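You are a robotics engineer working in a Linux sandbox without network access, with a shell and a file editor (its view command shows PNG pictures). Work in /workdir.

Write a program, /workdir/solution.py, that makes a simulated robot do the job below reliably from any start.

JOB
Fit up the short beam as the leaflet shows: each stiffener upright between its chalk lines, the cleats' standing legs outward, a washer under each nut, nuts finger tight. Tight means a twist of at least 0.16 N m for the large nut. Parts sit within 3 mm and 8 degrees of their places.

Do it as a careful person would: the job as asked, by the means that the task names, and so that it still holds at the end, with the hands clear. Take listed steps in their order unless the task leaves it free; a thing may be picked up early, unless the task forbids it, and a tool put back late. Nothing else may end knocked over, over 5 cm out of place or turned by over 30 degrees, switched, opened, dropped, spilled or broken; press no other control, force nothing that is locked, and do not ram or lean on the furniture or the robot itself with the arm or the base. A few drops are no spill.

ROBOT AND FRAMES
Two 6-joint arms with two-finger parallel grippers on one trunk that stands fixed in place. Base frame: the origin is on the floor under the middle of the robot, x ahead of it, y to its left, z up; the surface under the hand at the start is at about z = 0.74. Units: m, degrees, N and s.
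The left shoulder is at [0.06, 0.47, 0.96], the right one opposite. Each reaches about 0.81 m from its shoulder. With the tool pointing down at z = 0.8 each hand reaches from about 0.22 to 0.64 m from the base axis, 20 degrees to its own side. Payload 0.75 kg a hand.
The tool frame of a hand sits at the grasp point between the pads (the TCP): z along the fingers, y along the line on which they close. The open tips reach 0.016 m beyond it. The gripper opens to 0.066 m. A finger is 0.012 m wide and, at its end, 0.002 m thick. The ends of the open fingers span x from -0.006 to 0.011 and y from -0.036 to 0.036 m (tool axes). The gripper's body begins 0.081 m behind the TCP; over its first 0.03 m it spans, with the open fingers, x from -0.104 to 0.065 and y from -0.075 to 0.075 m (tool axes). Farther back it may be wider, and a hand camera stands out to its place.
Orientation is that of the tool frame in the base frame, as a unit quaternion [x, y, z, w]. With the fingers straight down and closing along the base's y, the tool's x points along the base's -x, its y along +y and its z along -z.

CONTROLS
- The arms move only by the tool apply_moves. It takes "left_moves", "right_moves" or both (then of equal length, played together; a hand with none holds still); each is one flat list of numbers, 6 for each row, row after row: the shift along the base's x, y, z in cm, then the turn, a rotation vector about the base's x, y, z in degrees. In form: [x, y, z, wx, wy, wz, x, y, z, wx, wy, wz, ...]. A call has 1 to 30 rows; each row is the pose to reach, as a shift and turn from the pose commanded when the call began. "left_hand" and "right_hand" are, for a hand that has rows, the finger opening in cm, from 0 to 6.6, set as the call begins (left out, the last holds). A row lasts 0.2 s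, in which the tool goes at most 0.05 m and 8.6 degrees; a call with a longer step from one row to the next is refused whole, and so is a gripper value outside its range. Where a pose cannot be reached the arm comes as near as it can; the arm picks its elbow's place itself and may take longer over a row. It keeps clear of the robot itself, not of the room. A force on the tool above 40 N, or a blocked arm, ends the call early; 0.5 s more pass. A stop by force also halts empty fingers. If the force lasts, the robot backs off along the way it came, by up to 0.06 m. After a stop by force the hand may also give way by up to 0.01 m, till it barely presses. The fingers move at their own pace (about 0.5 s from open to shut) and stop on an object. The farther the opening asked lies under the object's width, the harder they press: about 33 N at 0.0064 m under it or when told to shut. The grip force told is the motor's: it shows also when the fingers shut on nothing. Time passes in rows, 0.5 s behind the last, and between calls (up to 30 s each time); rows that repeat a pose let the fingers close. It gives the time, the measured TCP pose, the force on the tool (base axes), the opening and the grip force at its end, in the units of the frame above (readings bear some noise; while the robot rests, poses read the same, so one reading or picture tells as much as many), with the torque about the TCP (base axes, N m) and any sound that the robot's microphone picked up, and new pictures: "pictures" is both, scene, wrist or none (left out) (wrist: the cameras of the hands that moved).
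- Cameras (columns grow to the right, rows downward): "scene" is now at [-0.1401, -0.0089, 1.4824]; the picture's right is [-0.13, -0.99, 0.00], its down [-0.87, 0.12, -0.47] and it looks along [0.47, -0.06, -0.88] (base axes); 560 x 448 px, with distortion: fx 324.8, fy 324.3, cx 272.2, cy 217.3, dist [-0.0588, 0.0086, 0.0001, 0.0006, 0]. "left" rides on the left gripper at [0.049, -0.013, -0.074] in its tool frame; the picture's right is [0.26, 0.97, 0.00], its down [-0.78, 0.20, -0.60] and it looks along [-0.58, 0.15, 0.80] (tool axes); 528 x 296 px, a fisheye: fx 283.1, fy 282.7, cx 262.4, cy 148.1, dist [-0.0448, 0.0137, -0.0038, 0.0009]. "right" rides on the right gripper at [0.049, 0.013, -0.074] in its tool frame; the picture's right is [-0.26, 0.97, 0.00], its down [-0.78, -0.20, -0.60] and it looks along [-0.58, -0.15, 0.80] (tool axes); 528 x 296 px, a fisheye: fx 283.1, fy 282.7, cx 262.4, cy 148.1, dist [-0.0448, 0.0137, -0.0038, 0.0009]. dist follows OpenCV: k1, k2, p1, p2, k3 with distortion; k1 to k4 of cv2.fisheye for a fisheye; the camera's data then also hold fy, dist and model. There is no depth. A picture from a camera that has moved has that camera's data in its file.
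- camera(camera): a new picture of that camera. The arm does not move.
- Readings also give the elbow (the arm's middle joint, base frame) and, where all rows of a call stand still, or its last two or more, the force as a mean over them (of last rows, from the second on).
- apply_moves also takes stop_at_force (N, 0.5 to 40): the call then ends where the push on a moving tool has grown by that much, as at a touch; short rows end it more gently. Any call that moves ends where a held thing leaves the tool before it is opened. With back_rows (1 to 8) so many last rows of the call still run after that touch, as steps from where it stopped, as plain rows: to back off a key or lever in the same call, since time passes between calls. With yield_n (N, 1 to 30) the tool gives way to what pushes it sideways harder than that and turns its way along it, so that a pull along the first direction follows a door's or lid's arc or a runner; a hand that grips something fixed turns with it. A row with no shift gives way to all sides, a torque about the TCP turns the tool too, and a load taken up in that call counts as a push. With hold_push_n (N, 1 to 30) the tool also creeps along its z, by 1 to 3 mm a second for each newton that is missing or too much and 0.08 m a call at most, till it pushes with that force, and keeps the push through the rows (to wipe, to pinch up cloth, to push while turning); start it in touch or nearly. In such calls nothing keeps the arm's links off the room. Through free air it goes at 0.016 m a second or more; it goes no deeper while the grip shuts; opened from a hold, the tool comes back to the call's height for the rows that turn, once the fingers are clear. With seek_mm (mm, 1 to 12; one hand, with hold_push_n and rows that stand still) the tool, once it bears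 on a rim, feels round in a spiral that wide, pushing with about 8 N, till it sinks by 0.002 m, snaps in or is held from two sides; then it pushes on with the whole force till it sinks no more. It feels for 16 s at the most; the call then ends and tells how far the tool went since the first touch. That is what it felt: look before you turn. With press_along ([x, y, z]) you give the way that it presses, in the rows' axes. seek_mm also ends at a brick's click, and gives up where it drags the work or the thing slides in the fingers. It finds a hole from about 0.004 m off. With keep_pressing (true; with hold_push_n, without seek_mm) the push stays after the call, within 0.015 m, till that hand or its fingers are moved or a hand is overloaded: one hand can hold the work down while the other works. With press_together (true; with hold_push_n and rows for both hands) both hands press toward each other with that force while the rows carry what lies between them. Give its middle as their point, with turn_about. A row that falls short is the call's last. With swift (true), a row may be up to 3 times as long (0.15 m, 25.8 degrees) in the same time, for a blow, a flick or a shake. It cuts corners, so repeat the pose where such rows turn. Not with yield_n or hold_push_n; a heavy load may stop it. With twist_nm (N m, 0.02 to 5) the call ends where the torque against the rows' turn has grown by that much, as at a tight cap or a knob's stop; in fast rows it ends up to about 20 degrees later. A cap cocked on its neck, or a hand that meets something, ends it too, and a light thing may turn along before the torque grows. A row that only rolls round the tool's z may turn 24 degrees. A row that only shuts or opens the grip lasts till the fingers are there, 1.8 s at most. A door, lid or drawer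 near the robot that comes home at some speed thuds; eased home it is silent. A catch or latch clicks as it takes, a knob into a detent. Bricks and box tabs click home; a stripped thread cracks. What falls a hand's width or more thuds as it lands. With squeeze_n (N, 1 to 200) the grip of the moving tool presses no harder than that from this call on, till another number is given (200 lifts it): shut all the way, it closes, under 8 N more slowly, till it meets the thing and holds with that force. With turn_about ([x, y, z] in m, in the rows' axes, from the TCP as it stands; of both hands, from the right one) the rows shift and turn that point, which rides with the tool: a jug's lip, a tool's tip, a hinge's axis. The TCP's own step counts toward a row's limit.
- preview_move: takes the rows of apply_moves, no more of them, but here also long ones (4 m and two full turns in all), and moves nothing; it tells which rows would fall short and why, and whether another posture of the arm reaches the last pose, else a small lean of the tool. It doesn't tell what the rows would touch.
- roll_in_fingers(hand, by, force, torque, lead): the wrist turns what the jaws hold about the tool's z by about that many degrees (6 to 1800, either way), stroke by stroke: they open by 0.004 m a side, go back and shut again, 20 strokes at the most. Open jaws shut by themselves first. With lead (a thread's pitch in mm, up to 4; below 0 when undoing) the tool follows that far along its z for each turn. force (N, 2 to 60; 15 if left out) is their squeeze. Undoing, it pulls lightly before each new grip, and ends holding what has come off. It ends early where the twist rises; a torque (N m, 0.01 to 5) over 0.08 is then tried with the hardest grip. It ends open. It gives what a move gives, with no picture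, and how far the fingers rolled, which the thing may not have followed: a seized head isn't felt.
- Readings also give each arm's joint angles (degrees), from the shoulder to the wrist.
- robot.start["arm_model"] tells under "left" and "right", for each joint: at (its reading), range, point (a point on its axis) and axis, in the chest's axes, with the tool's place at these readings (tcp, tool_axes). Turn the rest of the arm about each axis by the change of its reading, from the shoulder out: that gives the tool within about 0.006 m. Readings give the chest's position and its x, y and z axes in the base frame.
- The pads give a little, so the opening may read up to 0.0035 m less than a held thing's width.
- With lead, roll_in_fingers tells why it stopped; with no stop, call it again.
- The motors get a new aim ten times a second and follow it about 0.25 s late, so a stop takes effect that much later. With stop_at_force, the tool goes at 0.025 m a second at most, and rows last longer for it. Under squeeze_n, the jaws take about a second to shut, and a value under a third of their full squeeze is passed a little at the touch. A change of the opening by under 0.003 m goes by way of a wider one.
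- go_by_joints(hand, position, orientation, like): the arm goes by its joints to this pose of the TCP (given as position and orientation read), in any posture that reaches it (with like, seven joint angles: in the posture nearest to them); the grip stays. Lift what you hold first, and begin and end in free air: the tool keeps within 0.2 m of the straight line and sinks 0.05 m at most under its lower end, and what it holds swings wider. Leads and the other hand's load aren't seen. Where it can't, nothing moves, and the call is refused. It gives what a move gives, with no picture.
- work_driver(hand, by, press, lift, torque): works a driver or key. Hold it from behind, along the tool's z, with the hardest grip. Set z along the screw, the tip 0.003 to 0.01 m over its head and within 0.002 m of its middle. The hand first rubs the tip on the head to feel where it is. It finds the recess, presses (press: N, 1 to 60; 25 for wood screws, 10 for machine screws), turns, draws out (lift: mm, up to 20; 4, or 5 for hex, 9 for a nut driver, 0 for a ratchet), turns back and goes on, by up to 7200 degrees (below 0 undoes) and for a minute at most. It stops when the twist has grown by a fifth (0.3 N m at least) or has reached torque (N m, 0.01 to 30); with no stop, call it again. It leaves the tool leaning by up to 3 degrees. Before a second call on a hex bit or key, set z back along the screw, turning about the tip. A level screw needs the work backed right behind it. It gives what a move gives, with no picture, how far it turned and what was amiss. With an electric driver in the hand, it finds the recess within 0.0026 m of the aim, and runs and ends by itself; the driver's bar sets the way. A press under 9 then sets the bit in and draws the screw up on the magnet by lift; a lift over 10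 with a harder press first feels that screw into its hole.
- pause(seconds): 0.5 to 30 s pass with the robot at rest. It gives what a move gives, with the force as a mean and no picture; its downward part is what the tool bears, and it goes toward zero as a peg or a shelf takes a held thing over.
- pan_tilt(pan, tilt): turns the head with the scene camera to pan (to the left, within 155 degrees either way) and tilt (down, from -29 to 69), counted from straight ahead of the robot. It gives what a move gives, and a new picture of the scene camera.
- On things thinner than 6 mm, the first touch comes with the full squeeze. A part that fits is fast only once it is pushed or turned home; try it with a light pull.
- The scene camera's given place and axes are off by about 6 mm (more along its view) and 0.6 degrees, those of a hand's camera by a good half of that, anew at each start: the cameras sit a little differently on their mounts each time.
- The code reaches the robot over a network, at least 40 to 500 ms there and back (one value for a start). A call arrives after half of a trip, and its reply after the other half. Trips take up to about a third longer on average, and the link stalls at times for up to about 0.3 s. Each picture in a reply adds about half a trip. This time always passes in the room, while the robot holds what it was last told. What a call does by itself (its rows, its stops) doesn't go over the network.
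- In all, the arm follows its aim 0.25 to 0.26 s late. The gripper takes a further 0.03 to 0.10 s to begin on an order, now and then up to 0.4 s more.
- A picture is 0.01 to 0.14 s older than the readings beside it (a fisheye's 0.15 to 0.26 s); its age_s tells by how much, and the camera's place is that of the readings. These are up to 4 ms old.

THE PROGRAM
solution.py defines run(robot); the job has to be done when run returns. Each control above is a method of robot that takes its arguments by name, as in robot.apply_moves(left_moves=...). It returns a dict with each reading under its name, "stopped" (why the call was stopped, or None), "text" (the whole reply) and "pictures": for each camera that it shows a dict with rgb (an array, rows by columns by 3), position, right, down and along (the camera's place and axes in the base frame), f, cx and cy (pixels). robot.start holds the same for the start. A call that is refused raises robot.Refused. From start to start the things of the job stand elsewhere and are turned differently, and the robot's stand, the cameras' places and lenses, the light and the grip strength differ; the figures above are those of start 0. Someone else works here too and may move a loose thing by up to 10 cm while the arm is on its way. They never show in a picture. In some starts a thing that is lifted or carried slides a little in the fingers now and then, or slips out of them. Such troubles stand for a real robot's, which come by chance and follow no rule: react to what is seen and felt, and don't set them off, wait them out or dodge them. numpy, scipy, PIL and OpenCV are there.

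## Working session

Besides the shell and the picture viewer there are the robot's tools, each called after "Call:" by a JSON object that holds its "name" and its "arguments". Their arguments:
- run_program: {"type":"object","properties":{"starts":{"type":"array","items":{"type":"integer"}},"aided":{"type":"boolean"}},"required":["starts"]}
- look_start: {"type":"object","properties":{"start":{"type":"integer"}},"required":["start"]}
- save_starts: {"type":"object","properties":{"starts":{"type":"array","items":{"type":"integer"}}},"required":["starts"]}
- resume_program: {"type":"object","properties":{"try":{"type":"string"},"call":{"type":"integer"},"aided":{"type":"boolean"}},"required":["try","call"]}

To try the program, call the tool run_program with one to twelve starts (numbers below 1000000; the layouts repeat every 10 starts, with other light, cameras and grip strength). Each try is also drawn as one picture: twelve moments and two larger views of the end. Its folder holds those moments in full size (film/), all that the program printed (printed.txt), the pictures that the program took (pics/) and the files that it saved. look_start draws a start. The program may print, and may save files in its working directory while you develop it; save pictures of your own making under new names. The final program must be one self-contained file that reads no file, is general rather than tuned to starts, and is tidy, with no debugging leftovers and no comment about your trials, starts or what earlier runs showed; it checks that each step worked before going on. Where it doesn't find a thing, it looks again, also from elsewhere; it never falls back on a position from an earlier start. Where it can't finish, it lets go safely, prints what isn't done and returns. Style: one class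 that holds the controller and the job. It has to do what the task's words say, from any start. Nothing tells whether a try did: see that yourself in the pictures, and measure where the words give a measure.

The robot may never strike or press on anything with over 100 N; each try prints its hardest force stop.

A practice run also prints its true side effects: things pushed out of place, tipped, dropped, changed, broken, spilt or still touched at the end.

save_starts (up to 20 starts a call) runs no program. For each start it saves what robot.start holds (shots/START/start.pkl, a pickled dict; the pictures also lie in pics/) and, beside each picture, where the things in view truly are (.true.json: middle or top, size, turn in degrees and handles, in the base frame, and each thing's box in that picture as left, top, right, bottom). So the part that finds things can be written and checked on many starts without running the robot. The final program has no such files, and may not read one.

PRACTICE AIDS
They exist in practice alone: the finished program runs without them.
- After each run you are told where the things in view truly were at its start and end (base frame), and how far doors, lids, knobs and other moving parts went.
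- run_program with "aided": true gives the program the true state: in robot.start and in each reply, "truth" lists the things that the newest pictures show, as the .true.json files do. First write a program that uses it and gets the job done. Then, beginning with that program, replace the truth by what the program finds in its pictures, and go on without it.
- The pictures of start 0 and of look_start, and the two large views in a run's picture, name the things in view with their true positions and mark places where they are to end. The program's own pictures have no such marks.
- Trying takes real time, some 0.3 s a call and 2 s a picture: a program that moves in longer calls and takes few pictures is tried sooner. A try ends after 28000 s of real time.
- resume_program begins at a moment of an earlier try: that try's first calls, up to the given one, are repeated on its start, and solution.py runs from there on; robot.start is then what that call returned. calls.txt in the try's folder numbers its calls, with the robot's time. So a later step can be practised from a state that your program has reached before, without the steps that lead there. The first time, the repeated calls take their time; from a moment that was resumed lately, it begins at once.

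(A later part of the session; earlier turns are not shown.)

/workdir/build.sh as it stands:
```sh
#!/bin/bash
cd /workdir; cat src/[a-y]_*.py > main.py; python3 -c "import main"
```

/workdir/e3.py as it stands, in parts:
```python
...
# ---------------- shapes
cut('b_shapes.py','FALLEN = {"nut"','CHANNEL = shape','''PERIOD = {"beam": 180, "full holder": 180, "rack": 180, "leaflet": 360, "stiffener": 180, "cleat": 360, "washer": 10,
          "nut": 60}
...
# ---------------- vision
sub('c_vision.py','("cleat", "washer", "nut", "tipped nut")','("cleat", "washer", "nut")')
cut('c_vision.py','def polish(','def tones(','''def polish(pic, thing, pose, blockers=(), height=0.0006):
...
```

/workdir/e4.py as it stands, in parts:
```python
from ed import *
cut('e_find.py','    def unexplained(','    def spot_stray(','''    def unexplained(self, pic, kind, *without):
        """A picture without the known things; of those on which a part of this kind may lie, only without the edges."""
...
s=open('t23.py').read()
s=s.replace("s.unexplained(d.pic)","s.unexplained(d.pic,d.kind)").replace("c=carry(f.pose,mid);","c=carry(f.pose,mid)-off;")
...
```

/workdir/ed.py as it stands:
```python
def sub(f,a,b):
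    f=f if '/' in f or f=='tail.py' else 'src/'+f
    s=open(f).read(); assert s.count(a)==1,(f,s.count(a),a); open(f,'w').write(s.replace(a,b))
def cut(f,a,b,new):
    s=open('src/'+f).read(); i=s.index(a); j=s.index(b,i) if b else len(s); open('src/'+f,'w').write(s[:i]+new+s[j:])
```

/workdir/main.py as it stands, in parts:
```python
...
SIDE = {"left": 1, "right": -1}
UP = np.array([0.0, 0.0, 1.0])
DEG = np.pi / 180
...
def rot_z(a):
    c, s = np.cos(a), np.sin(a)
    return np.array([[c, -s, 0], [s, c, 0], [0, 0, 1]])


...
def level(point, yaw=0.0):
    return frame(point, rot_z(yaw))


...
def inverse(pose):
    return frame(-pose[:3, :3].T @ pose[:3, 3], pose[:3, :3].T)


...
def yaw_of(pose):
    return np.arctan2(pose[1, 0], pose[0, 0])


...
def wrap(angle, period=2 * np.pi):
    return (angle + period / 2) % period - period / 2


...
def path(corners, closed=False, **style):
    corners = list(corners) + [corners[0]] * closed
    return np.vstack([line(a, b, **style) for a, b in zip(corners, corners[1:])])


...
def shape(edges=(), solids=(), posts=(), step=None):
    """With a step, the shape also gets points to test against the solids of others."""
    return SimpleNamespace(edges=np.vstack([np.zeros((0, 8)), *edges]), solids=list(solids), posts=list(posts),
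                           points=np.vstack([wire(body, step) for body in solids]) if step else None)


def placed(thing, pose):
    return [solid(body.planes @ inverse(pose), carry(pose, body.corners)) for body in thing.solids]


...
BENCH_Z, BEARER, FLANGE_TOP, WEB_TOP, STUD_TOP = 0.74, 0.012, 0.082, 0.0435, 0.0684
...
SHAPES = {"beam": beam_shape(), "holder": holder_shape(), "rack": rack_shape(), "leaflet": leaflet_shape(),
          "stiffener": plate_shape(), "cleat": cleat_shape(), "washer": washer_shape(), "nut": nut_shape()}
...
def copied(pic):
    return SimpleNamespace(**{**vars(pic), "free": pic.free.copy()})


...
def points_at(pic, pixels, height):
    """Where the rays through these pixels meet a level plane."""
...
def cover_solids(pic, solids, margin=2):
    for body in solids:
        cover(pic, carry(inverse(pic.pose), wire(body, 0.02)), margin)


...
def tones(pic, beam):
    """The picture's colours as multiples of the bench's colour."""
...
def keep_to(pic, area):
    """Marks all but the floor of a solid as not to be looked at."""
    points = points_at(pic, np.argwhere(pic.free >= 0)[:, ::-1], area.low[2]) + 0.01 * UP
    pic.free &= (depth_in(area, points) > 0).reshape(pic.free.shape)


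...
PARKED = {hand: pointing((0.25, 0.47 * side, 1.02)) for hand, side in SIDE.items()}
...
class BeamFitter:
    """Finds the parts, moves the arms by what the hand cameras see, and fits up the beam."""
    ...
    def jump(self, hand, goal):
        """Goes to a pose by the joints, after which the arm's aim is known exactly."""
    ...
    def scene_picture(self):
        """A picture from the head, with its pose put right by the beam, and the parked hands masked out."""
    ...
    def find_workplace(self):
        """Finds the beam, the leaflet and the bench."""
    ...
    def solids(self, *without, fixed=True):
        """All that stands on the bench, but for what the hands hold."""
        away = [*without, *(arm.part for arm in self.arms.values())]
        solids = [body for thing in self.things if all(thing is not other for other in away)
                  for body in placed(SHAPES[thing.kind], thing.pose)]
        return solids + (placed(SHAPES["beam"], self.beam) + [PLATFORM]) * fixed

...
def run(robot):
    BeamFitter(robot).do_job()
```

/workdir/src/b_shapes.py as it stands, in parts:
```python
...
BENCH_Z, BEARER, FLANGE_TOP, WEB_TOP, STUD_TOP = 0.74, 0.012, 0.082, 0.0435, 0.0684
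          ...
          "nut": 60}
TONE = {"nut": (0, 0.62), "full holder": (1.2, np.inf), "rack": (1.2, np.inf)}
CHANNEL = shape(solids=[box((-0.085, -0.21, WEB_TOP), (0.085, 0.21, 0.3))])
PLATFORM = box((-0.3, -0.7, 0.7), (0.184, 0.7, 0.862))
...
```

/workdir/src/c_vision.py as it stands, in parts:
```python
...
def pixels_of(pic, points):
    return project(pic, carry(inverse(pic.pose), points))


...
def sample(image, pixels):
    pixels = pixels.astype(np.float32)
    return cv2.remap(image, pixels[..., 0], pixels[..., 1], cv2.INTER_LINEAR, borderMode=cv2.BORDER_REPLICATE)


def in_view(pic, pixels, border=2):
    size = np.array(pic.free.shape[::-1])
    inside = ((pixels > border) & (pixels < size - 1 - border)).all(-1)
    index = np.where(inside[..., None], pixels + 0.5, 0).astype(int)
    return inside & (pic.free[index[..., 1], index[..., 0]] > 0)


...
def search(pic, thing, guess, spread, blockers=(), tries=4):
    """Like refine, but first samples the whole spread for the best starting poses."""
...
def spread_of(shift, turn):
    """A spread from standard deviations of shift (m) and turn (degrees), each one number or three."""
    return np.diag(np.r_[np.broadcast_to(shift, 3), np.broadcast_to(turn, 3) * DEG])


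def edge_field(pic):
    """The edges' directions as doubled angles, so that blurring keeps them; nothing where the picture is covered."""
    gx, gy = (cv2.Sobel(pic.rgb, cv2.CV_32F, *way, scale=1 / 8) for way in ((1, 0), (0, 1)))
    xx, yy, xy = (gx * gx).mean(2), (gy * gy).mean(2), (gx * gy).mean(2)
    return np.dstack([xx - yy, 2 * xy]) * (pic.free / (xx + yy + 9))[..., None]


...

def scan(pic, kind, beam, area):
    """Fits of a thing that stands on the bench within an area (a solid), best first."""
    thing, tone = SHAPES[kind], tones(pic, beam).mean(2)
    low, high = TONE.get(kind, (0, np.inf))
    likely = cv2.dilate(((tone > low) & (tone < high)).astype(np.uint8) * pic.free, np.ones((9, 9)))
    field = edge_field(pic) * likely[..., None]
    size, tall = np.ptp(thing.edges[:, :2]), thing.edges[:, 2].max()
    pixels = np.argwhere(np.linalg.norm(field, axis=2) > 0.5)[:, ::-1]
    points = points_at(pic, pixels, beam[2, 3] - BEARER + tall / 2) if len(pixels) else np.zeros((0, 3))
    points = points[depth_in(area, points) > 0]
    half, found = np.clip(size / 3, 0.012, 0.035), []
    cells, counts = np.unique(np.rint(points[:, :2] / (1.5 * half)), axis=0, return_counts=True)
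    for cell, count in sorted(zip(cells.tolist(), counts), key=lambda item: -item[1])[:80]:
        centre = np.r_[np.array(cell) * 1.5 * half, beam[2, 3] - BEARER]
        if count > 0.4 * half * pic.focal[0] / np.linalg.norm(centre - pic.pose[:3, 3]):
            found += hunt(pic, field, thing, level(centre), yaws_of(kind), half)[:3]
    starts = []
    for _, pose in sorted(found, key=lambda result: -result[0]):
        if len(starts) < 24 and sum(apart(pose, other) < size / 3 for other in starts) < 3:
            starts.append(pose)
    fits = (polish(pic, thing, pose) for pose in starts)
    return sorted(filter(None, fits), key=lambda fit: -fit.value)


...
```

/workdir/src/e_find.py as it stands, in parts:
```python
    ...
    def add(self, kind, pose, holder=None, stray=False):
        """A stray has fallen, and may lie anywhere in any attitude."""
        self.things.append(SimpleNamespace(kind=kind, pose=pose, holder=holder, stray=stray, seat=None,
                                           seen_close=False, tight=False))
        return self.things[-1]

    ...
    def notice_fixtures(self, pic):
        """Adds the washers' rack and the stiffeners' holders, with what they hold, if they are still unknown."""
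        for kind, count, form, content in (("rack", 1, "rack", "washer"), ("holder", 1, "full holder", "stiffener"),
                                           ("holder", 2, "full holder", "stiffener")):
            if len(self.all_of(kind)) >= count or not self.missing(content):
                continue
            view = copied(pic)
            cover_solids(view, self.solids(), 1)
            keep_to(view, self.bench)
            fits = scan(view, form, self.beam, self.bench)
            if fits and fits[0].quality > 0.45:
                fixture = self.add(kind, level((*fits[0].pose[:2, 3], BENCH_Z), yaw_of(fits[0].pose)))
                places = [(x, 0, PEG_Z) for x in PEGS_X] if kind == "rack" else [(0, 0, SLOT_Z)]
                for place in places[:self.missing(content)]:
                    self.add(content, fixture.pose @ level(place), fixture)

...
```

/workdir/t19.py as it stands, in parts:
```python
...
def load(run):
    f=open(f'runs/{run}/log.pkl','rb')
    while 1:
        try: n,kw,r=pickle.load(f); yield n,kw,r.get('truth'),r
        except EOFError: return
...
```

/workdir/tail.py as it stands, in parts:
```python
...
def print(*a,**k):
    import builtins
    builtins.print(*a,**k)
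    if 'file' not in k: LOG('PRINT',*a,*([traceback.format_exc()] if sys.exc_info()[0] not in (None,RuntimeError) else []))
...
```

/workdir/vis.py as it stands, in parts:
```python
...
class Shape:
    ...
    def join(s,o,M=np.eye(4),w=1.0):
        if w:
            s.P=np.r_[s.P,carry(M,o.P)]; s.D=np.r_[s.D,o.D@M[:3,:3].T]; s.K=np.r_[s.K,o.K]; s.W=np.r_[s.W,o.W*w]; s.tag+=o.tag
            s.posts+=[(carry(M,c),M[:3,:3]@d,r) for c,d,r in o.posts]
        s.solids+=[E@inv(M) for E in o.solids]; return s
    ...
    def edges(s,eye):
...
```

View /workdir/v/a.png

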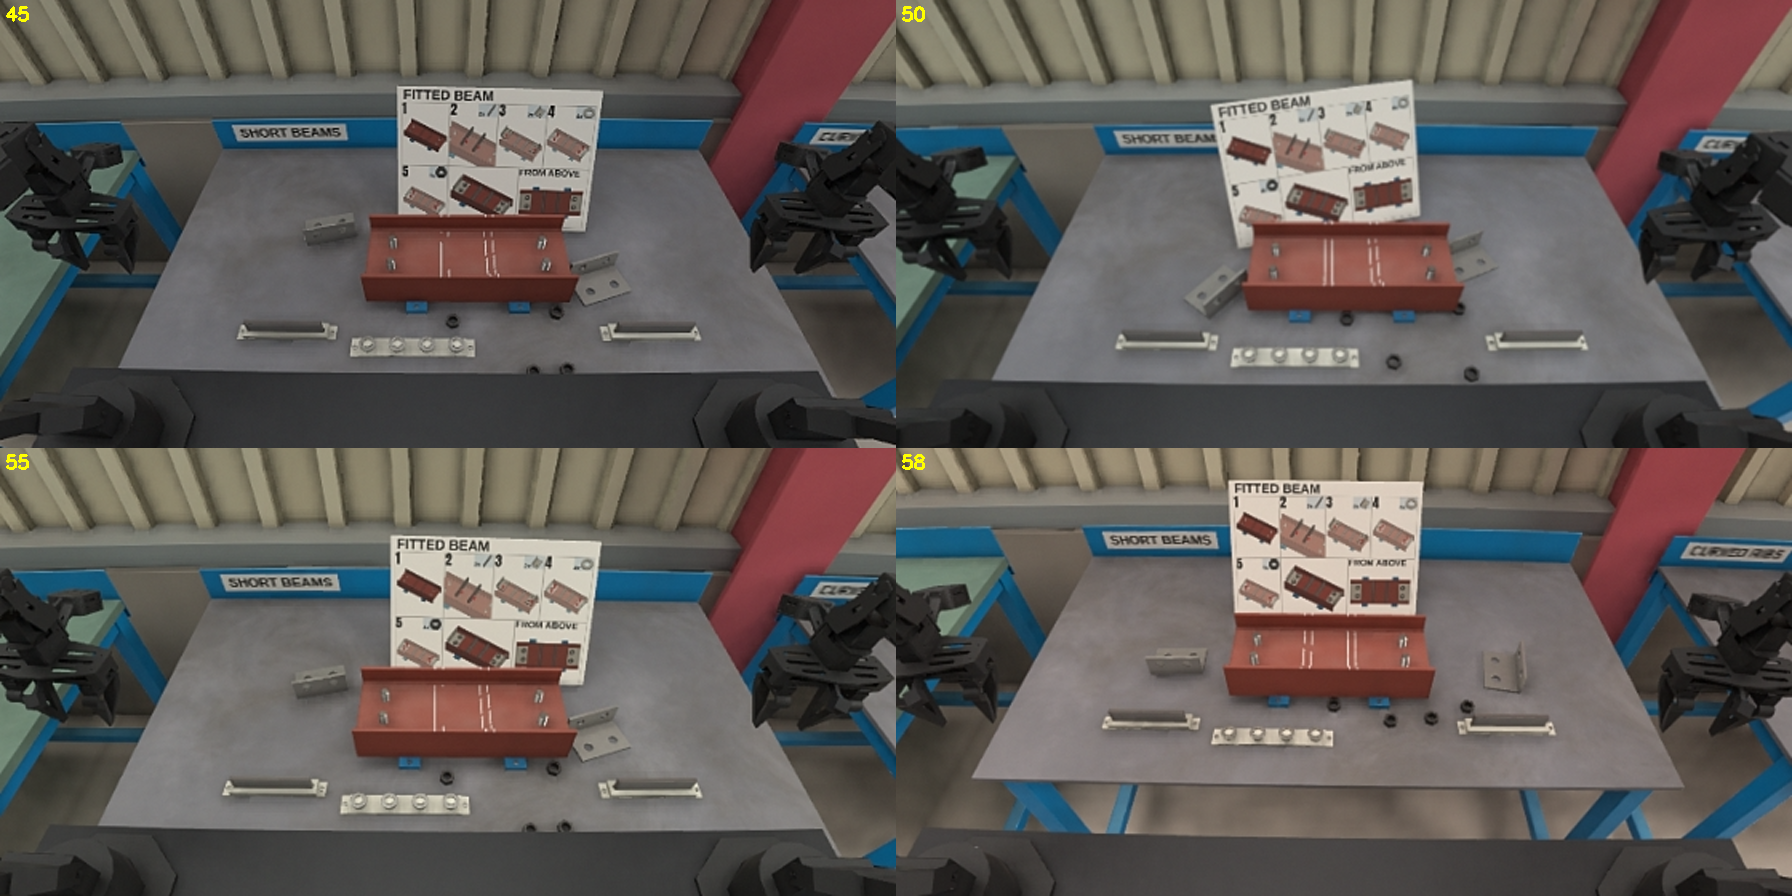

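```bash
cd /workdir; cat rec.py; python3 - <<'E'
import glob,pickle,os
seen={}
for d in sorted(glob.glob('runs/*')):
    if not os.path.exists(d+'/log.pkl'): continue
    f=open(d+'/log.pkl','rb'); L=[]
    try:
        for _ in range(7): L.append(pickle.load(f))
    except Exception: pass
    names=[x[0] for x in L]
    if names[1:5]==['go_by_joints','go_by_joints','pan_tilt','camera']:
        seen[d.split('start')[1]]=(d,names[5],bool(L[4][2].get('truth')))
print(len(seen)); print(' '.join(f"{v[0][5:]}{'' if v[2] else '!'}" for v in seen.values()))
L=[]; f=open('runs/024_start45/log.pkl','rb')
for _ in range(6): L.append(pickle.load(f))
for t in L[5][2]['truth'][:20]: print(t)
E
du -sh runs; df -h . | tail -1
```

```text
import pickle,cv2,time,numpy as np
class Rec:
    def __init__(s,robot):
        s._r=robot; s.start=robot.start; s.Refused=robot.Refused; s._f=open('log.pkl','wb'); s.n=0; s._put('start',{},robot.start)
    def _put(s,name,kw,r):
        r=dict(r); r['pictures']={k:{**{a:b for a,b in p.items() if a!='rgb'}} for k,p in r.get('pictures',{}).items()},
        r['pictures']=r['pictures'][0]
        for k,p in s._last.items() if name!='start' else s.start['pictures'].items():
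            r['pictures'][k]['png']=cv2.imencode('.png',p['rgb'][:,:,::-1])[1].tobytes()
        pickle.dump((name,kw,r),s._f); s._f.flush()
    def note(s,**kw): pickle.dump(('note',kw,None),s._f); s._f.flush()
    def __getattr__(s,name):
        def f(**kw):
            r=getattr(s._r,name)(**kw); s.n+=1; s._last=r.get('pictures',{}); s._put(name,kw,r); return r
        return f
def loadlog(f,rgb=True):
    out=[]; fh=open(f,'rb')
    while True:
        try: n,kw,r=pickle.load(fh)
        except (EOFError,pickle.UnpicklingError): return out
        if r and rgb:
            for p in r['pictures'].values(): p['rgb']=cv2.imdecode(np.frombuffer(p.pop('png'),np.uint8),1)[:,:,::-1].copy()
        out.append((n,kw,r))
42
009_start33 013_start30 016_start36 016_start37 019_start41 019_start44 020_start40 020_start42 020_start43 024_start45 024_start46 024_start47 020_start49 022_start107 022_start117 022_start127 022_start137 022_start147 022_start157 022_start167 021_start177 023_start200 023_start201 023_start202 023_start203 023_start204 023_start205 023_start206 023_start207 023_start208 023_start209 023_start210 023_start211 024_start48 024_start50 024_start51 024_start54 024_start55 024_start56 024_start57 024_start58 024_start59
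{'name': 'stiffener plate', 'centre': [0.3, 0.295, 0.762], 'size': [0.144, 0.008, 0.038], 'yaw': -90.0, 'tilt': 0, 'foot_top_z': [0.743, 0.781]}
{'name': 'end cleat', 'centre': [0.568, 0.253, 0.765], 'size': [0.075, 0.11, 0.05], 'yaw': -166.0, 'tilt': 0, 'foot_top_z': [0.74, 0.79]}
{'name': 'stiffener plate', 'centre': [0.3, -0.395, 0.762], 'size': [0.144, 0.008, 0.038], 'yaw': -90.0, 'tilt': 0, 'foot_top_z': [0.743, 0.781]}
{'name': 'end cleat', 'centre': [0.415, -0.321, 0.765], 'size': [0.075, 0.11, 0.05], 'yaw': 19.0, 'tilt': 0, 'foot_top_z': [0.74, 0.79]}
{'name': 'thick washer', 'centre': [0.27, 0.136, 0.758], 'size': [0.03, 0.03, 0.004], 'yaw': -90.0, 'tilt': 0, 'foot_top_z': [0.756, 0.76]}
{'name': 'thick washer', 'centre': [0.27, 0.082, 0.758], 'size': [0.03, 0.03, 0.004], 'yaw': -90.0, 'tilt': 0, 'foot_top_z': [0.756, 0.76]}
{'name': 'thick washer', 'centre': [0.27, 0.028, 0.758], 'size': [0.03, 0.03, 0.004], 'yaw': -90.0, 'tilt': 0, 'foot_top_z': [0.756, 0.76]}
{'name': 'thick washer', 'centre': [0.27, -0.026, 0.758], 'size': [0.03, 0.03, 0.004], 'yaw': -90.0, 'tilt': 0, 'foot_top_z': [0.756, 0.76]}
{'name': 'large nut', 'centre': [0.324, -0.02, 0.746], 'size': [0.024, 0.028, 0.013], 'yaw': 15.0, 'tilt': 0, 'foot_top_z': [0.74, 0.753]}
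{'name': 'large nut', 'centre': [0.345, -0.222, 0.746], 'size': [0.024, 0.028, 0.013], 'yaw': 42.0, 'tilt': 0, 'foot_top_z': [0.74, 0.753]}
{'name': 'large nut', 'centre': [0.219, -0.161, 0.746], 'size': [0.024, 0.028, 0.013], 'yaw': 24.0, 'tilt': 0, 'foot_top_z': [0.74, 0.753]}
{'name': 'large nut', 'centre': [0.224, -0.222, 0.746], 'size': [0.024, 0.028, 0.013], 'yaw': 33.0, 'tilt': 0, 'foot_top_z': [0.74, 0.753]}
2.4G	runs
/dev/vda        252G  3.9G   78G   5% /
```

```bash
cd /workdir; cat > rp.py <<'E'
import glob,pickle,os,time,sys
from main import *
from dev import show
np.set_printoptions(precision=1,suppress=True,linewidth=220)
BEAM={0:(0.445,-0.05),3:(0.445,-0.05),5:(0.445,-0.05),1:(0.495,0),2:(0.495,0),4:(0.545,0),6:(0.595,-0.1),7:(0.595,-0.05),8:(0.595,0),9:(0.495,0.05)}
NAMES={'stiffener plate':'stiffener','end cleat':'cleat','thick washer':'washer','large nut':'nut'}
def head(run,n):
    f=open(f'runs/{run}/log.pkl','rb'); L=[]
    try:
        for _ in range(n): L.append(pickle.load(f))
    except Exception: pass
    for _,_,r in L:
        for p in r['pictures'].values(): p['rgb']=cv2.imdecode(np.frombuffer(p.pop('png'),np.uint8),1)[:,:,::-1].copy()
    return L
def full_runs():
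    seen={}
    for d in sorted(glob.glob('runs/*')):
        if os.path.exists(d+'/log.pkl'):
            f=open(d+'/log.pkl','rb')
            try: names=[pickle.load(f)[0] for _ in range(5)]
            except Exception: continue
            if names[1:5]==['go_by_joints','go_by_joints','pan_tilt','camera']: seen[d.split('start')[1]]=d[5:]
    return list(seen.values())
class Mock:
    Refused=KeyError
    def __init__(s,L): s.L=L; s.start=L[0][2]; s.n=0
    def __getattr__(s,name):
        def f(**kw):
            if s.L[s.n+1][0]==name: s.n+=1
            return s.L[s.n][2]
        return f
def first(run):
    m=Mock(head(run,7)); b=BeamFitter(m)
    for h in SIDE: b.jump(h,PARKED[h])
    b.find_workplace(); b.off=b.beam[:3,3]-np.r_[BEAM[int(run.split('start')[1])%10],0.752]; b.truth=m.L[4][2].get('truth')
    return b
if __name__=='__main__':
    out={}
    for r in full_runs():
        b=first(r); pic=b.scene_picture(); b.robot=b.faults=b.reply=None; out[r]=(b,pic)
    pickle.dump(out,open('first.pkl','wb'))
E
time OMP_NUM_THREADS=1 python3 rp.py
cat > t24.py <<'E'
from rp import *
F=pickle.load(open('first.pkl','rb'))
for r,(b,pic) in F.items():
    view=copied(pic); cover_solids(view,placed(SHAPES['beam'],b.beam)+b.solids(fixed=False),1); keep_to(view,b.bench)
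    light=tones(view,b.beam).mean(2); back=cv2.morphologyEx(cv2.GaussianBlur(light,(0,0),1.5),cv2.MORPH_OPEN,np.ones((25,25)))
    ratio=light/np.maximum(back,0.9)
    mask=((ratio>1.3)&(view.free>0)).astype(np.uint8); mask=cv2.morphologyEx(mask,cv2.MORPH_CLOSE,np.ones((3,3)))
    n,lab,st,_=cv2.connectedComponentsWithStats(mask); out=[]
    for i in range(1,n):
        if st[i,4]<25: continue
        P=points_at(view,np.argwhere(lab==i)[:,::-1],b.beam[2,3]-BEARER+0.004)
        (cx,cy),(w,h),a=cv2.minAreaRect(P[:,:2].astype(np.float32))
        out.append(f"({(cx-b.beam[0,3])*1000:.0f},{(cy-b.beam[1,3])*1000:.0f}) {max(w,h)*1000:.0f}x{min(w,h)*1000:.0f} r{np.percentile(ratio[lab==i],80):.2f}")
    print(r[9:],*out,sep=' | ')
E
python3 t24.py
```

```text
33 | (-24,361) 95x17 r1.32 | (-138,-347) 189x33 r1.62 | (-147,343) 186x33 r1.57 | (-175,103) 227x38 r1.62
30 | (-142,-344) 188x36 r1.57 | (-143,346) 188x33 r1.54 | (-175,105) 229x37 r1.65 | (-184,639) 32x8 r1.31
36 | (-142,265) 35x31 r1.48 | (-139,-346) 190x34 r1.65 | (-153,418) 47x26 r1.53 | (-172,105) 229x37 r1.63
37 | (-138,-347) 190x35 r1.52 | (-140,282) 67x33 r1.53 | (-152,422) 36x26 r1.55 | (-174,105) 227x37 r1.61
41 | (-67,300) 99x40 r1.38 | (-140,275) 50x33 r1.56 | (-142,-344) 189x32 r1.54 | (-144,425) 30x27 r1.57 | (-173,106) 228x37 r1.60
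44 | (-140,266) 39x29 r1.58 | (-136,-292) 83x33 r1.50 | (-143,415) 47x27 r1.49 | (-174,105) 229x37 r1.67
40 | (-18,280) 107x44 r1.34 | (-143,346) 188x31 r1.55 | (-143,-345) 189x34 r1.62 | (-173,105) 228x38 r1.61
42 | (-140,-347) 189x34 r1.66 | (-141,309) 117x33 r1.51 | (-155,412) 59x23 r1.59 | (-175,104) 228x36 r1.68
43 | (-140,-346) 189x34 r1.54 | (-142,344) 186x30 r1.66 | (-172,105) 228x40 r1.60
45 | (-57,-274) 59x14 r1.32 | (-143,417) 41x28 r1.60 | (-138,281) 62x30 r1.52 | (-143,-345) 189x35 r1.66 | (-173,105) 228x37 r1.61
46 | (-137,344) 186x36 r1.59 | (-140,-345) 190x37 r1.59 | (-172,106) 228x39 r1.69 | (-251,627) 43x20 r1.32
47 | (-143,345) 187x35 r1.54 | (-140,-346) 188x34 r1.61 | (-174,104) 230x37 r1.65 | (-265,628) 28x19 r1.31
49 | (-137,347) 188x33 r1.61 | (-146,-344) 189x33 r1.59 | (-171,107) 229x40 r1.64
107 | (-136,349) 190x32 r1.53 | (-137,-278) 53x32 r1.52 | (-141,-393) 99x23 r1.44 | (-167,107) 231x39 r1.67
117 | (-134,267) 38x31 r1.55 | (-134,414) 50x23 r1.47 | (-135,-271) 50x32 r1.47 | (-166,107) 228x39 r1.58
127 | (-137,316) 129x34 r1.53 | (-141,-346) 188x35 r1.55 | (-145,416) 47x27 r1.56 | (-173,106) 231x37 r1.67
137 | (-133,-345) 189x35 r1.49 | (-136,342) 184x29 r1.53 | (-167,105) 226x33 r1.57
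147 | (-139,345) 189x33 r1.56 | (-143,-344) 187x34 r1.63 | (-171,152) 136x36 r1.66 | (-175,38) 93x36 r1.60
157 | (-141,344) 187x37 r1.68 | (-139,-345) 188x33 r1.51 | (-173,105) 229x36 r1.65
167 | (-139,427) 26x24 r1.69 | (-135,290) 80x31 r1.51 | (-146,-341) 186x34 r1.70 | (-171,107) 229x41 r1.64
177 | (-142,345) 188x36 r1.56 | (-143,-343) 187x36 r1.53 | (-173,105) 228x34 r1.62
200 | (-139,271) 43x30 r1.54 | (-144,-344) 188x33 r1.56 | (-142,418) 42x22 r1.51 | (-171,106) 228x39 r1.67
201 | (-141,344) 185x30 r1.61 | (-141,-344) 188x34 r1.58 | (-176,106) 225x36 r1.61
202 | (-138,-346) 190x35 r1.58 | (-140,279) 61x30 r1.52 | (-149,428) 29x19 r1.50 | (-174,105) 226x37 r1.62 | (-248,631) 60x21 r1.32
203 | (-139,348) 191x33 r1.58 | (-145,-344) 188x36 r1.54 | (-180,641) 82x27 r1.34 | (-172,107) 231x35 r1.64
204 | (-137,346) 188x33 r1.52 | (-144,-343) 187x34 r1.55 | (-172,107) 227x38 r1.69
205 | (-55,-261) 56x23 r1.34 | (-137,-348) 190x32 r1.58 | (-145,262) 31x30 r1.62 | (-155,429) 28x21 r1.52 | (-174,102) 229x38 r1.66
206 | (-135,-285) 66x34 r1.61 | (-144,344) 187x31 r1.56 | (-145,-429) 35x25 r1.51 | (-173,104) 229x41 r1.75 | (-264,630) 37x20 r1.32
207 | (-140,346) 186x32 r1.74 | (-144,-266) 37x30 r1.58 | (-155,-416) 52x28 r1.63 | (-173,106) 229x39 r1.80
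208 | (-136,-272) 42x30 r1.57 | (-131,-421) 48x29 r1.51 | (-145,269) 44x31 r1.57 | (-159,423) 30x22 r1.56 | (-174,102) 229x40 r1.63
209 | (-138,-348) 190x36 r1.59 | (-145,343) 187x36 r1.54 | (-174,104) 227x38 r1.71
210 | (-140,276) 52x29 r1.56 | (-143,-345) 189x31 r1.55 | (-145,417) 41x23 r1.48 | (-174,106) 227x37 r1.57
211 | (-143,267) 40x30 r1.59 | (-144,-267) 38x33 r1.72 | (-146,434) 28x20 r1.60 | (-144,-420) 36x25 r1.56 | (-174,106) 230x36 r1.74
48 | (-138,-349) 190x37 r1.58 | (-141,291) 85x34 r1.55 | (-156,426) 35x24 r1.51 | (-176,104) 228x40 r1.65 | (-260,628) 53x20 r1.31
50 | (-141,347) 189x34 r1.59 | (-143,-344) 189x34 r1.65 | (-173,105) 231x38 r1.70
51 | (-136,306) 108x32 r1.44 | (-149,415) 63x23 r1.47 | (-143,-345) 190x36 r1.61 | (-173,107) 228x38 r1.59 | (-240,637) 73x19 r1.34
54 | (-139,-346) 189x36 r1.56 | (-140,280) 61x30 r1.56 | (-147,400) 70x24 r1.54 | (-173,105) 229x38 r1.67 | (-267,623) 42x19 r1.32
55 | (-141,346) 190x30 r1.55 | (-144,-344) 188x33 r1.61 | (-173,105) 228x38 r1.67
56 | (-137,-346) 188x37 r1.56 | (-141,344) 188x32 r1.69 | (-171,103) 230x39 r1.71
57 | (-141,346) 186x36 r1.56 | (-139,-346) 189x36 r1.55 | (-173,105) 230x38 r1.73
58 | (-133,347) 188x35 r1.52 | (-146,-342) 187x35 r1.72 | (-171,108) 227x38 r1.70 | (-253,632) 34x21 r1.32
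59 | (-138,-346) 188x36 r1.64 | (-143,279) 61x31 r1.60 | (-157,415) 57x28 r1.59 | (-175,103) 228x35 r1.78
real	0m44.211s
user	0m41.345s
sys	0m2.779s
```

```bash
cd /workdir; cat > ovm.py <<'E'
import sys,cv2,glob,numpy as np
# ovm.py run:call ... -> v/a.png (overlay pictures of the dev logger)
ims=[]
for a in sys.argv[1:]:
    r,n=a.split(':'); f=sorted(glob.glob(f'runs/{r}/ov/{int(n):04d}_*'),key=lambda f:'see' not in f)[0]
    im=cv2.imread(f); im=cv2.resize(im,(660,int(660*im.shape[0]/im.shape[1]))); cv2.putText(im,r[9:]+' '+f.split('/')[-1],(5,18),0,0.55,(0,255,255),2); ims.append(im[:372])
ims+=[ims[0]*0]*(len(ims)%2); h=min(i.shape[0] for i in ims)
cv2.imwrite('v/a.png',np.vstack([np.hstack([j[:h] for j in ims[i:i+2]]) for i in range(0,len(ims),2)]))
E
python3 ovm.py 024_start56:28 024_start56:31 024_start46:29 024_start46:30 024_start47:30 024_start51:52
```

```text
(no output)
```

View /workdir/v/a.png

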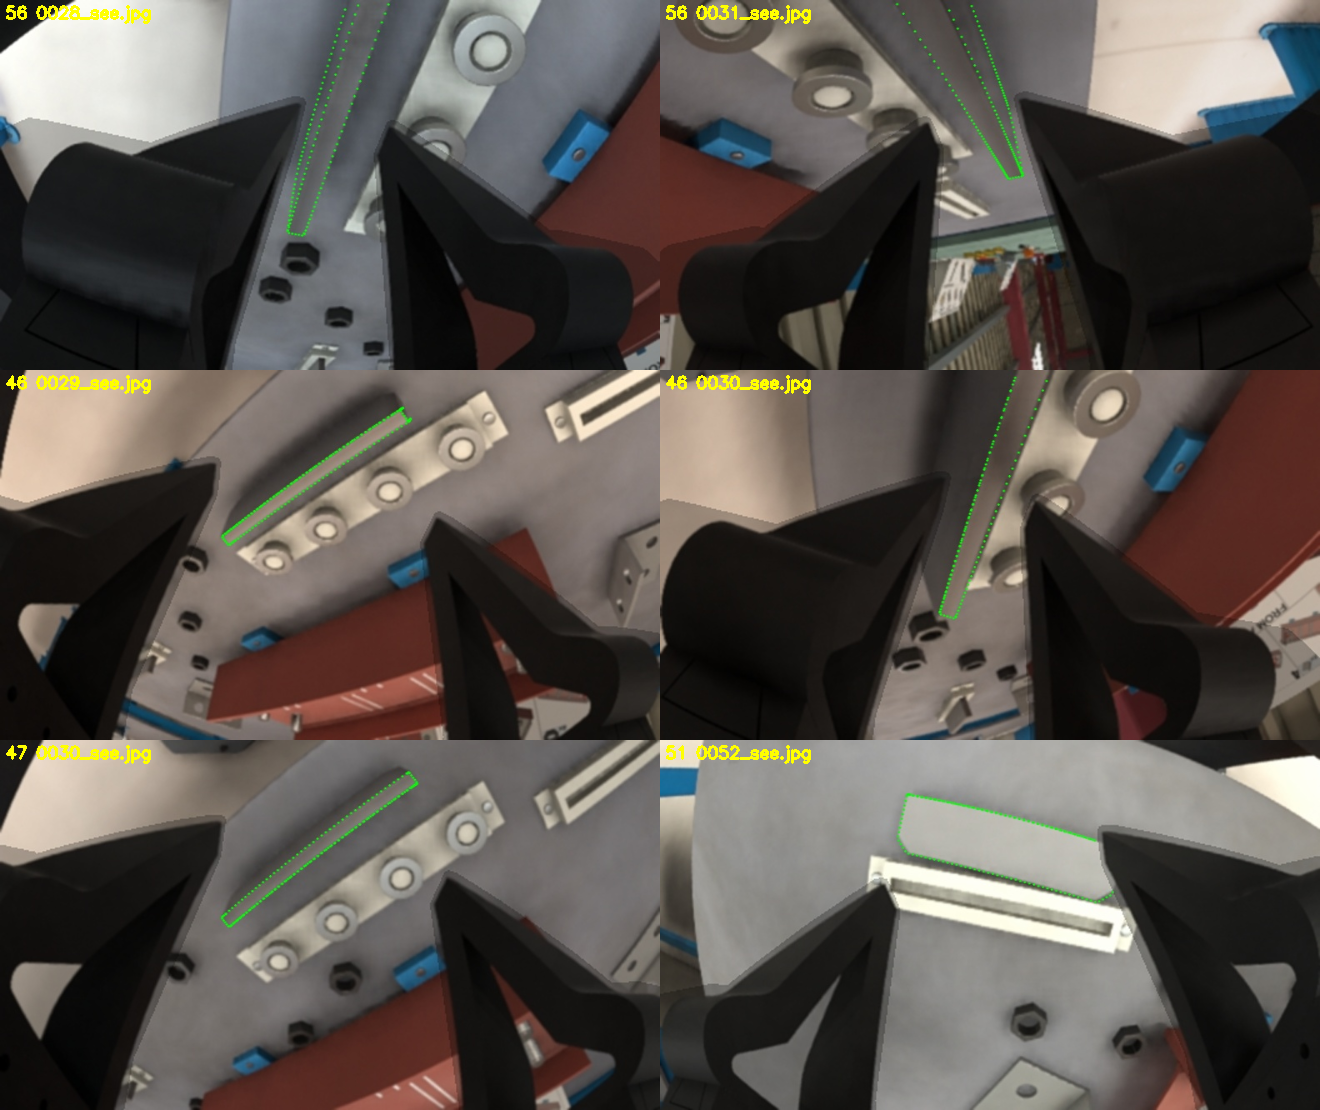

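```bash
cd /workdir; cp -r src src_bak4; python3 - <<'E'
from ed import *
sub('b_shapes.py','''TONE = {"nut": (0, 0.62), "full holder": (1.2, np.inf), "rack": (1.2, np.inf)}
''','')
sub('c_vision.py','''def scan(pic, kind, beam, area):
    """Fits of a thing that stands on the bench within an area (a solid), best first."""
    thing, tone = SHAPES[kind], tones(pic, beam).mean(2)
    low, high = TONE.get(kind, (0, np.inf))
    likely = cv2.dilate(((tone > low) & (tone < high)).astype(np.uint8) * pic.free, np.ones((9, 9)))
    field = edge_field(pic) * likely[..., None]
''','''def find_fixture(pic, kind, beam, cell=0.003):
    """The fit of the pale strip on the bench that is most like the rack, or like a full holder; or None."""
    floor = beam[2, 3] - BEARER
    grid = np.stack(np.meshgrid(np.arange(0.15, 0.9, cell), np.arange(-0.7, 0.7, cell), floor, indexing="ij"), 3)[:, :, 0]
    pixels = pixels_of(pic, grid + 0.004 * UP)
    light = sample(tones(pic, beam).mean(2), pixels)
    ratio = light / np.maximum(cv2.morphologyEx(light, cv2.MORPH_OPEN, np.ones((21, 21))), 0.9)
    pale = np.clip((ratio - 1.15) / 0.3, 0, 1) * in_view(pic, pixels)
    size, offsets, found = SHAPES[kind].edges[:, :2].max(0), cell * (np.indices((87, 87)).T - 43)[..., ::-1], []
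    for yaw in np.arange(-90, 90, 3) * DEG:
        beyond = (np.abs(offsets @ rot_z(yaw)[:2, :2]) - size).max(2)
        inside, round_it = beyond < 0, (beyond > 0.003) & (beyond < 0.012)
        match = cv2.filter2D(pale, -1, inside / inside.sum() - round_it / round_it.sum())
        found.append((match.max(), level(grid.reshape(-1, 3)[match.argmax()], yaw)))
    match, pose = max(found, key=lambda result: result[0])
    fit = search(pic, SHAPES[kind], pose, spread_of((0.003, 0.004, 0.0005), (0.1, 0.1, 1.5)))
    print(f"{kind} {match:.2f} {fit and fit.share:.2f} {fit and fit.quality:.2f}", end=" | ")
    return fit if fit and match > (0.7 if kind == "rack" else 0.3) and fit.share > 0.5 else None


def scan(pic, kind, beam, area):
    """Fits of a part that stands on the bench within an area (a solid), best first. A nut must be dark."""
    thing, dark = SHAPES[kind], tones(pic, beam).mean(2) < (0.62 if kind == "nut" else np.inf)
    field = edge_field(pic) * cv2.dilate(dark.astype(np.uint8) * pic.free, np.ones((9, 9)))[..., None]
''')
sub('e_find.py','''            cover_solids(view, self.solids(), 1)
            keep_to(view, self.bench)
            fits = scan(view, form, self.beam, self.bench)
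            if fits and fits[0].quality > 0.45:
                fixture = self.add(kind, level((*fits[0].pose[:2, 3], BENCH_Z), yaw_of(fits[0].pose)))
''','''            cover_solids(view, self.solids(fixed=False) + placed(SHAPES["beam"], self.beam), 1)
            keep_to(view, self.bench)
            if fit := find_fixture(view, form, self.beam):
                fixture = self.add(kind, level((*fit.pose[:2, 3], self.beam[2, 3] - BEARER), yaw_of(fit.pose)))
''')
E
./build.sh; cat > t24.py <<'E'
from rp import *
F=pickle.load(open('first.pkl','rb'))
for r,(b,pic) in F.items():
    t=time.process_time(); print(r[9:],end=' '); b.notice_fixtures(pic)
    print(*[f"{t.kind[0]}{np.rint((inverse(b.beam)@t.pose)[:2,3]*1000)} {wrap(yaw_of(t.pose),np.pi)/DEG%180:.0f}" for t in b.things if t.kind in('rack','holder')],f"{time.process_time()-t:.1f}s")
E
OMP_NUM_THREADS=1 python3 t24.py
```

```text
33 rack 0.79 0.82 0.65 | full holder 0.36 0.71 0.60 | full holder 0.36 0.73 0.54 | r[-175.  107.] 90 h[-144.  345.] 91 h[-147. -346.] 89 2.0s
30 rack 0.75 0.82 0.66 | full holder 0.41 0.63 0.51 | full holder 0.39 0.66 0.55 | r[-176.  104.] 90 h[-146. -346.] 89 h[-145.  346.] 91 2.4s
36 rack 0.68 0.98 0.80 | full holder 0.69 0.57 0.43 | full holder 0.46 0.70 0.63 | h[-175.  128.] 90 h[-143. -345.] 88 2.0s
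37 rack 0.67 0.98 0.79 | full holder 0.66 0.64 0.48 | full holder 0.25 0.77 0.69 | h[-179.   81.] 90 2.2s
41 rack 0.83 0.87 0.67 | full holder 0.31 0.77 0.61 | full holder 0.26 0.79 0.63 | r[-175.  106.] 90 h[-145. -345.] 89 2.5s
44 rack 0.68 0.98 0.82 | full holder 0.67 0.68 0.53 | full holder 0.26 0.85 0.61 | h[-178.   82.] 90 1.8s
40 rack 0.83 0.81 0.67 | full holder 0.36 0.73 0.64 | full holder 0.29 0.78 0.66 | r[-175.  101.] 90 h[-145. -346.] 89 2.2s
42 rack 0.73 0.82 0.69 | full holder 0.41 0.67 0.60 | full holder 0.28 0.83 0.63 | r[-176.  105.] 91 h[-145. -345.] 89 2.1s
43 rack 0.77 0.88 0.76 | full holder 0.44 0.75 0.61 | full holder 0.29 0.79 0.63 | r[-174.  108.] 90 h[-144.  344.] 91 2.7s
45 rack 0.81 0.94 0.70 | full holder 0.42 0.73 0.58 | full holder 0.23 0.74 0.56 | r[-175.  104.] 90 h[-144. -346.] 89 2.9s
46 rack 0.74 0.98 0.87 | full holder 0.41 0.71 0.63 | full holder 0.29 0.78 0.71 | r[-173.  107.] 90 h[-145. -345.] 89 2.9s
47 rack 0.73 0.97 0.78 | full holder 0.44 0.70 0.62 | full holder 0.33 0.73 0.58 | r[-175.  105.] 90 h[-145. -346.] 89 h[-145.  345.] 92 2.9s
49 rack 0.83 0.86 0.70 | full holder 0.40 0.69 0.62 | full holder 0.33 0.72 0.60 | r[-175.  106.] 90 h[-145.  346.] 90 h[-145. -346.] 88 2.9s
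107 rack 0.77 0.98 0.82 | full holder 0.41 0.72 0.62 | full holder 0.32 0.67 0.61 | r[-169.  107.] 90 h[-139.  348.] 92 h[-142. -346.] 88 3.0s
117 rack 0.76 0.97 0.84 | full holder 0.25 0.77 0.67 | full holder 0.25 0.77 0.67 | r[-167.  105.] 90 2.9s
127 rack 0.73 0.97 0.78 | full holder 0.33 0.84 0.67 | full holder 0.30 0.72 0.57 | r[-174.  104.] 90 h[-145. -346.] 89 h[-145.  344.] 92 3.0s
137 rack 0.70 0.98 0.82 | full holder 0.41 0.87 0.64 | full holder 0.40 0.76 0.64 | r[-167.  106.] 90 h[-137.  343.] 92 h[-139. -343.] 88 2.9s
147 rack 0.71 0.95 0.80 | full holder 0.41 0.81 0.64 | full holder 0.30 0.76 0.60 | r[-174.  103.] 90 h[-145. -345.] 89 h[-145.  344.] 92 1.9s
157 rack 0.70 0.99 0.80 | full holder 0.68 0.61 0.48 | full holder 0.42 0.68 0.61 | h[-180.   80.] 90 h[-144.  345.] 92 1.7s
167 rack 0.70 0.97 0.81 | full holder 0.69 0.68 0.47 | full holder 0.46 0.71 0.64 | h[-179.   80.] 90 h[-144. -344.] 88 1.9s
177 rack 0.72 0.96 0.78 | full holder 0.42 0.74 0.68 | full holder 0.32 0.82 0.67 | r[-175.  105.] 90 h[-145.  344.] 91 h[-144. -343.] 89 2.0s
200 rack 0.79 0.89 0.70 | full holder 0.27 0.71 0.63 | full holder 0.27 0.71 0.63 | r[-175.  107.] 90 1.9s
201 rack 0.83 0.97 0.77 | full holder 0.39 0.74 0.59 | full holder 0.38 0.74 0.58 | r[-175.  105.] 90 h[-144.  344.] 92 h[-146. -345.] 88 1.9s
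202 rack 0.69 0.91 0.75 | full holder 0.68 0.57 0.47 | full holder 0.34 0.69 0.58 | h[-173.   81.] 90 h[-146. -344.] 89 1.8s
203 rack 0.71 0.96 0.76 | full holder 0.40 0.75 0.62 | full holder 0.35 0.73 0.55 | r[-175.  105.] 90 h[-145.  346.] 91 h[-145. -345.] 88 1.9s
204 rack 0.70 0.97 0.78 | full holder 0.34 0.67 0.60 | full holder 0.29 0.72 0.63 | r[-175.  105.] 90 h[-145.  345.] 91 1.9s
205 rack 0.85 0.94 0.74 | full holder 0.34 0.80 0.64 | full holder 0.19 0.74 0.66 | r[-174.  104.] 90 h[-147. -346.] 88 1.9s
206 rack 0.70 0.98 0.83 | full holder 0.69 0.71 0.60 | full holder 0.35 0.73 0.66 | h[-181.   83.] 90 h[-143.  346.] 92 1.8s
207 rack 0.71 0.99 0.83 | full holder 0.38 0.79 0.61 | full holder 0.24 0.73 0.61 | r[-174.  106.] 90 h[-145.  345.] 88 2.0s
208 rack 0.67 0.97 0.85 | full holder 0.69 0.65 0.55 | full holder 0.23 0.76 0.71 | h[-180.   83.] 90 2.3s
209 rack 0.73 0.88 0.72 | full holder 0.38 0.69 0.62 | full holder 0.33 0.70 0.57 | r[-175.  107.] 90 h[-145. -347.] 90 h[-145.  345.] 92 2.2s
210 rack 0.81 0.92 0.73 | full holder 0.38 0.69 0.60 | full holder 0.24 0.78 0.66 | r[-175.  107.] 90 h[-144. -346.] 89 2.1s
211 rack 0.77 0.99 0.83 | full holder 0.26 0.67 0.63 | full holder 0.26 0.67 0.63 | r[-175.  105.] 90 1.9s
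48 rack 0.68 0.98 0.77 | full holder 0.67 0.62 0.50 | full holder 0.32 0.71 0.63 | h[-181.   82.] 90 h[-147. -346.] 90 1.8s
50 rack 0.75 0.98 0.75 | full holder 0.44 0.74 0.62 | full holder 0.39 0.73 0.56 | r[-175.  106.] 90 h[-144. -346.] 89 h[-145.  345.] 91 2.0s
51 rack 0.66 0.91 0.77 | full holder 0.65 0.59 0.48 | full holder 0.45 0.68 0.61 | h[-175.   79.] 90 h[-145. -346.] 88 1.9s
54 rack 0.70 0.96 0.78 | full holder 0.32 0.76 0.61 | full holder 0.24 0.78 0.64 | r[-175.  105.] 90 h[-146. -345.] 89 1.8s
55 rack 0.89 0.85 0.68 | full holder 0.39 0.76 0.64 | full holder 0.33 0.74 0.64 | r[-175.  107.] 90 h[-145. -346.] 89 h[-145.  345.] 91 2.1s
56 rack 0.70 0.99 0.86 | full holder 0.48 0.79 0.64 | full holder 0.41 0.72 0.61 | r[-172.  106.] 90 h[-143.  345.] 92 h[-144. -345.] 88 1.9s
57 rack 0.75 0.98 0.84 | full holder 0.40 0.68 0.65 | full holder 0.30 0.72 0.62 | r[-174.  105.] 90 h[-144.  346.] 92 h[-145. -344.] 88 2.0s
58 rack 0.71 0.98 0.78 | full holder 0.47 0.74 0.63 | full holder 0.30 0.76 0.58 | r[-174.  104.] 89 h[-144. -345.] 88 h[-146.  345.] 92 2.2s
59 rack 0.77 0.93 0.75 | full holder 0.37 0.81 0.61 | full holder 0.26 0.74 0.62 | r[-174.  106.] 90 h[-144. -345.] 89 2.0s
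```

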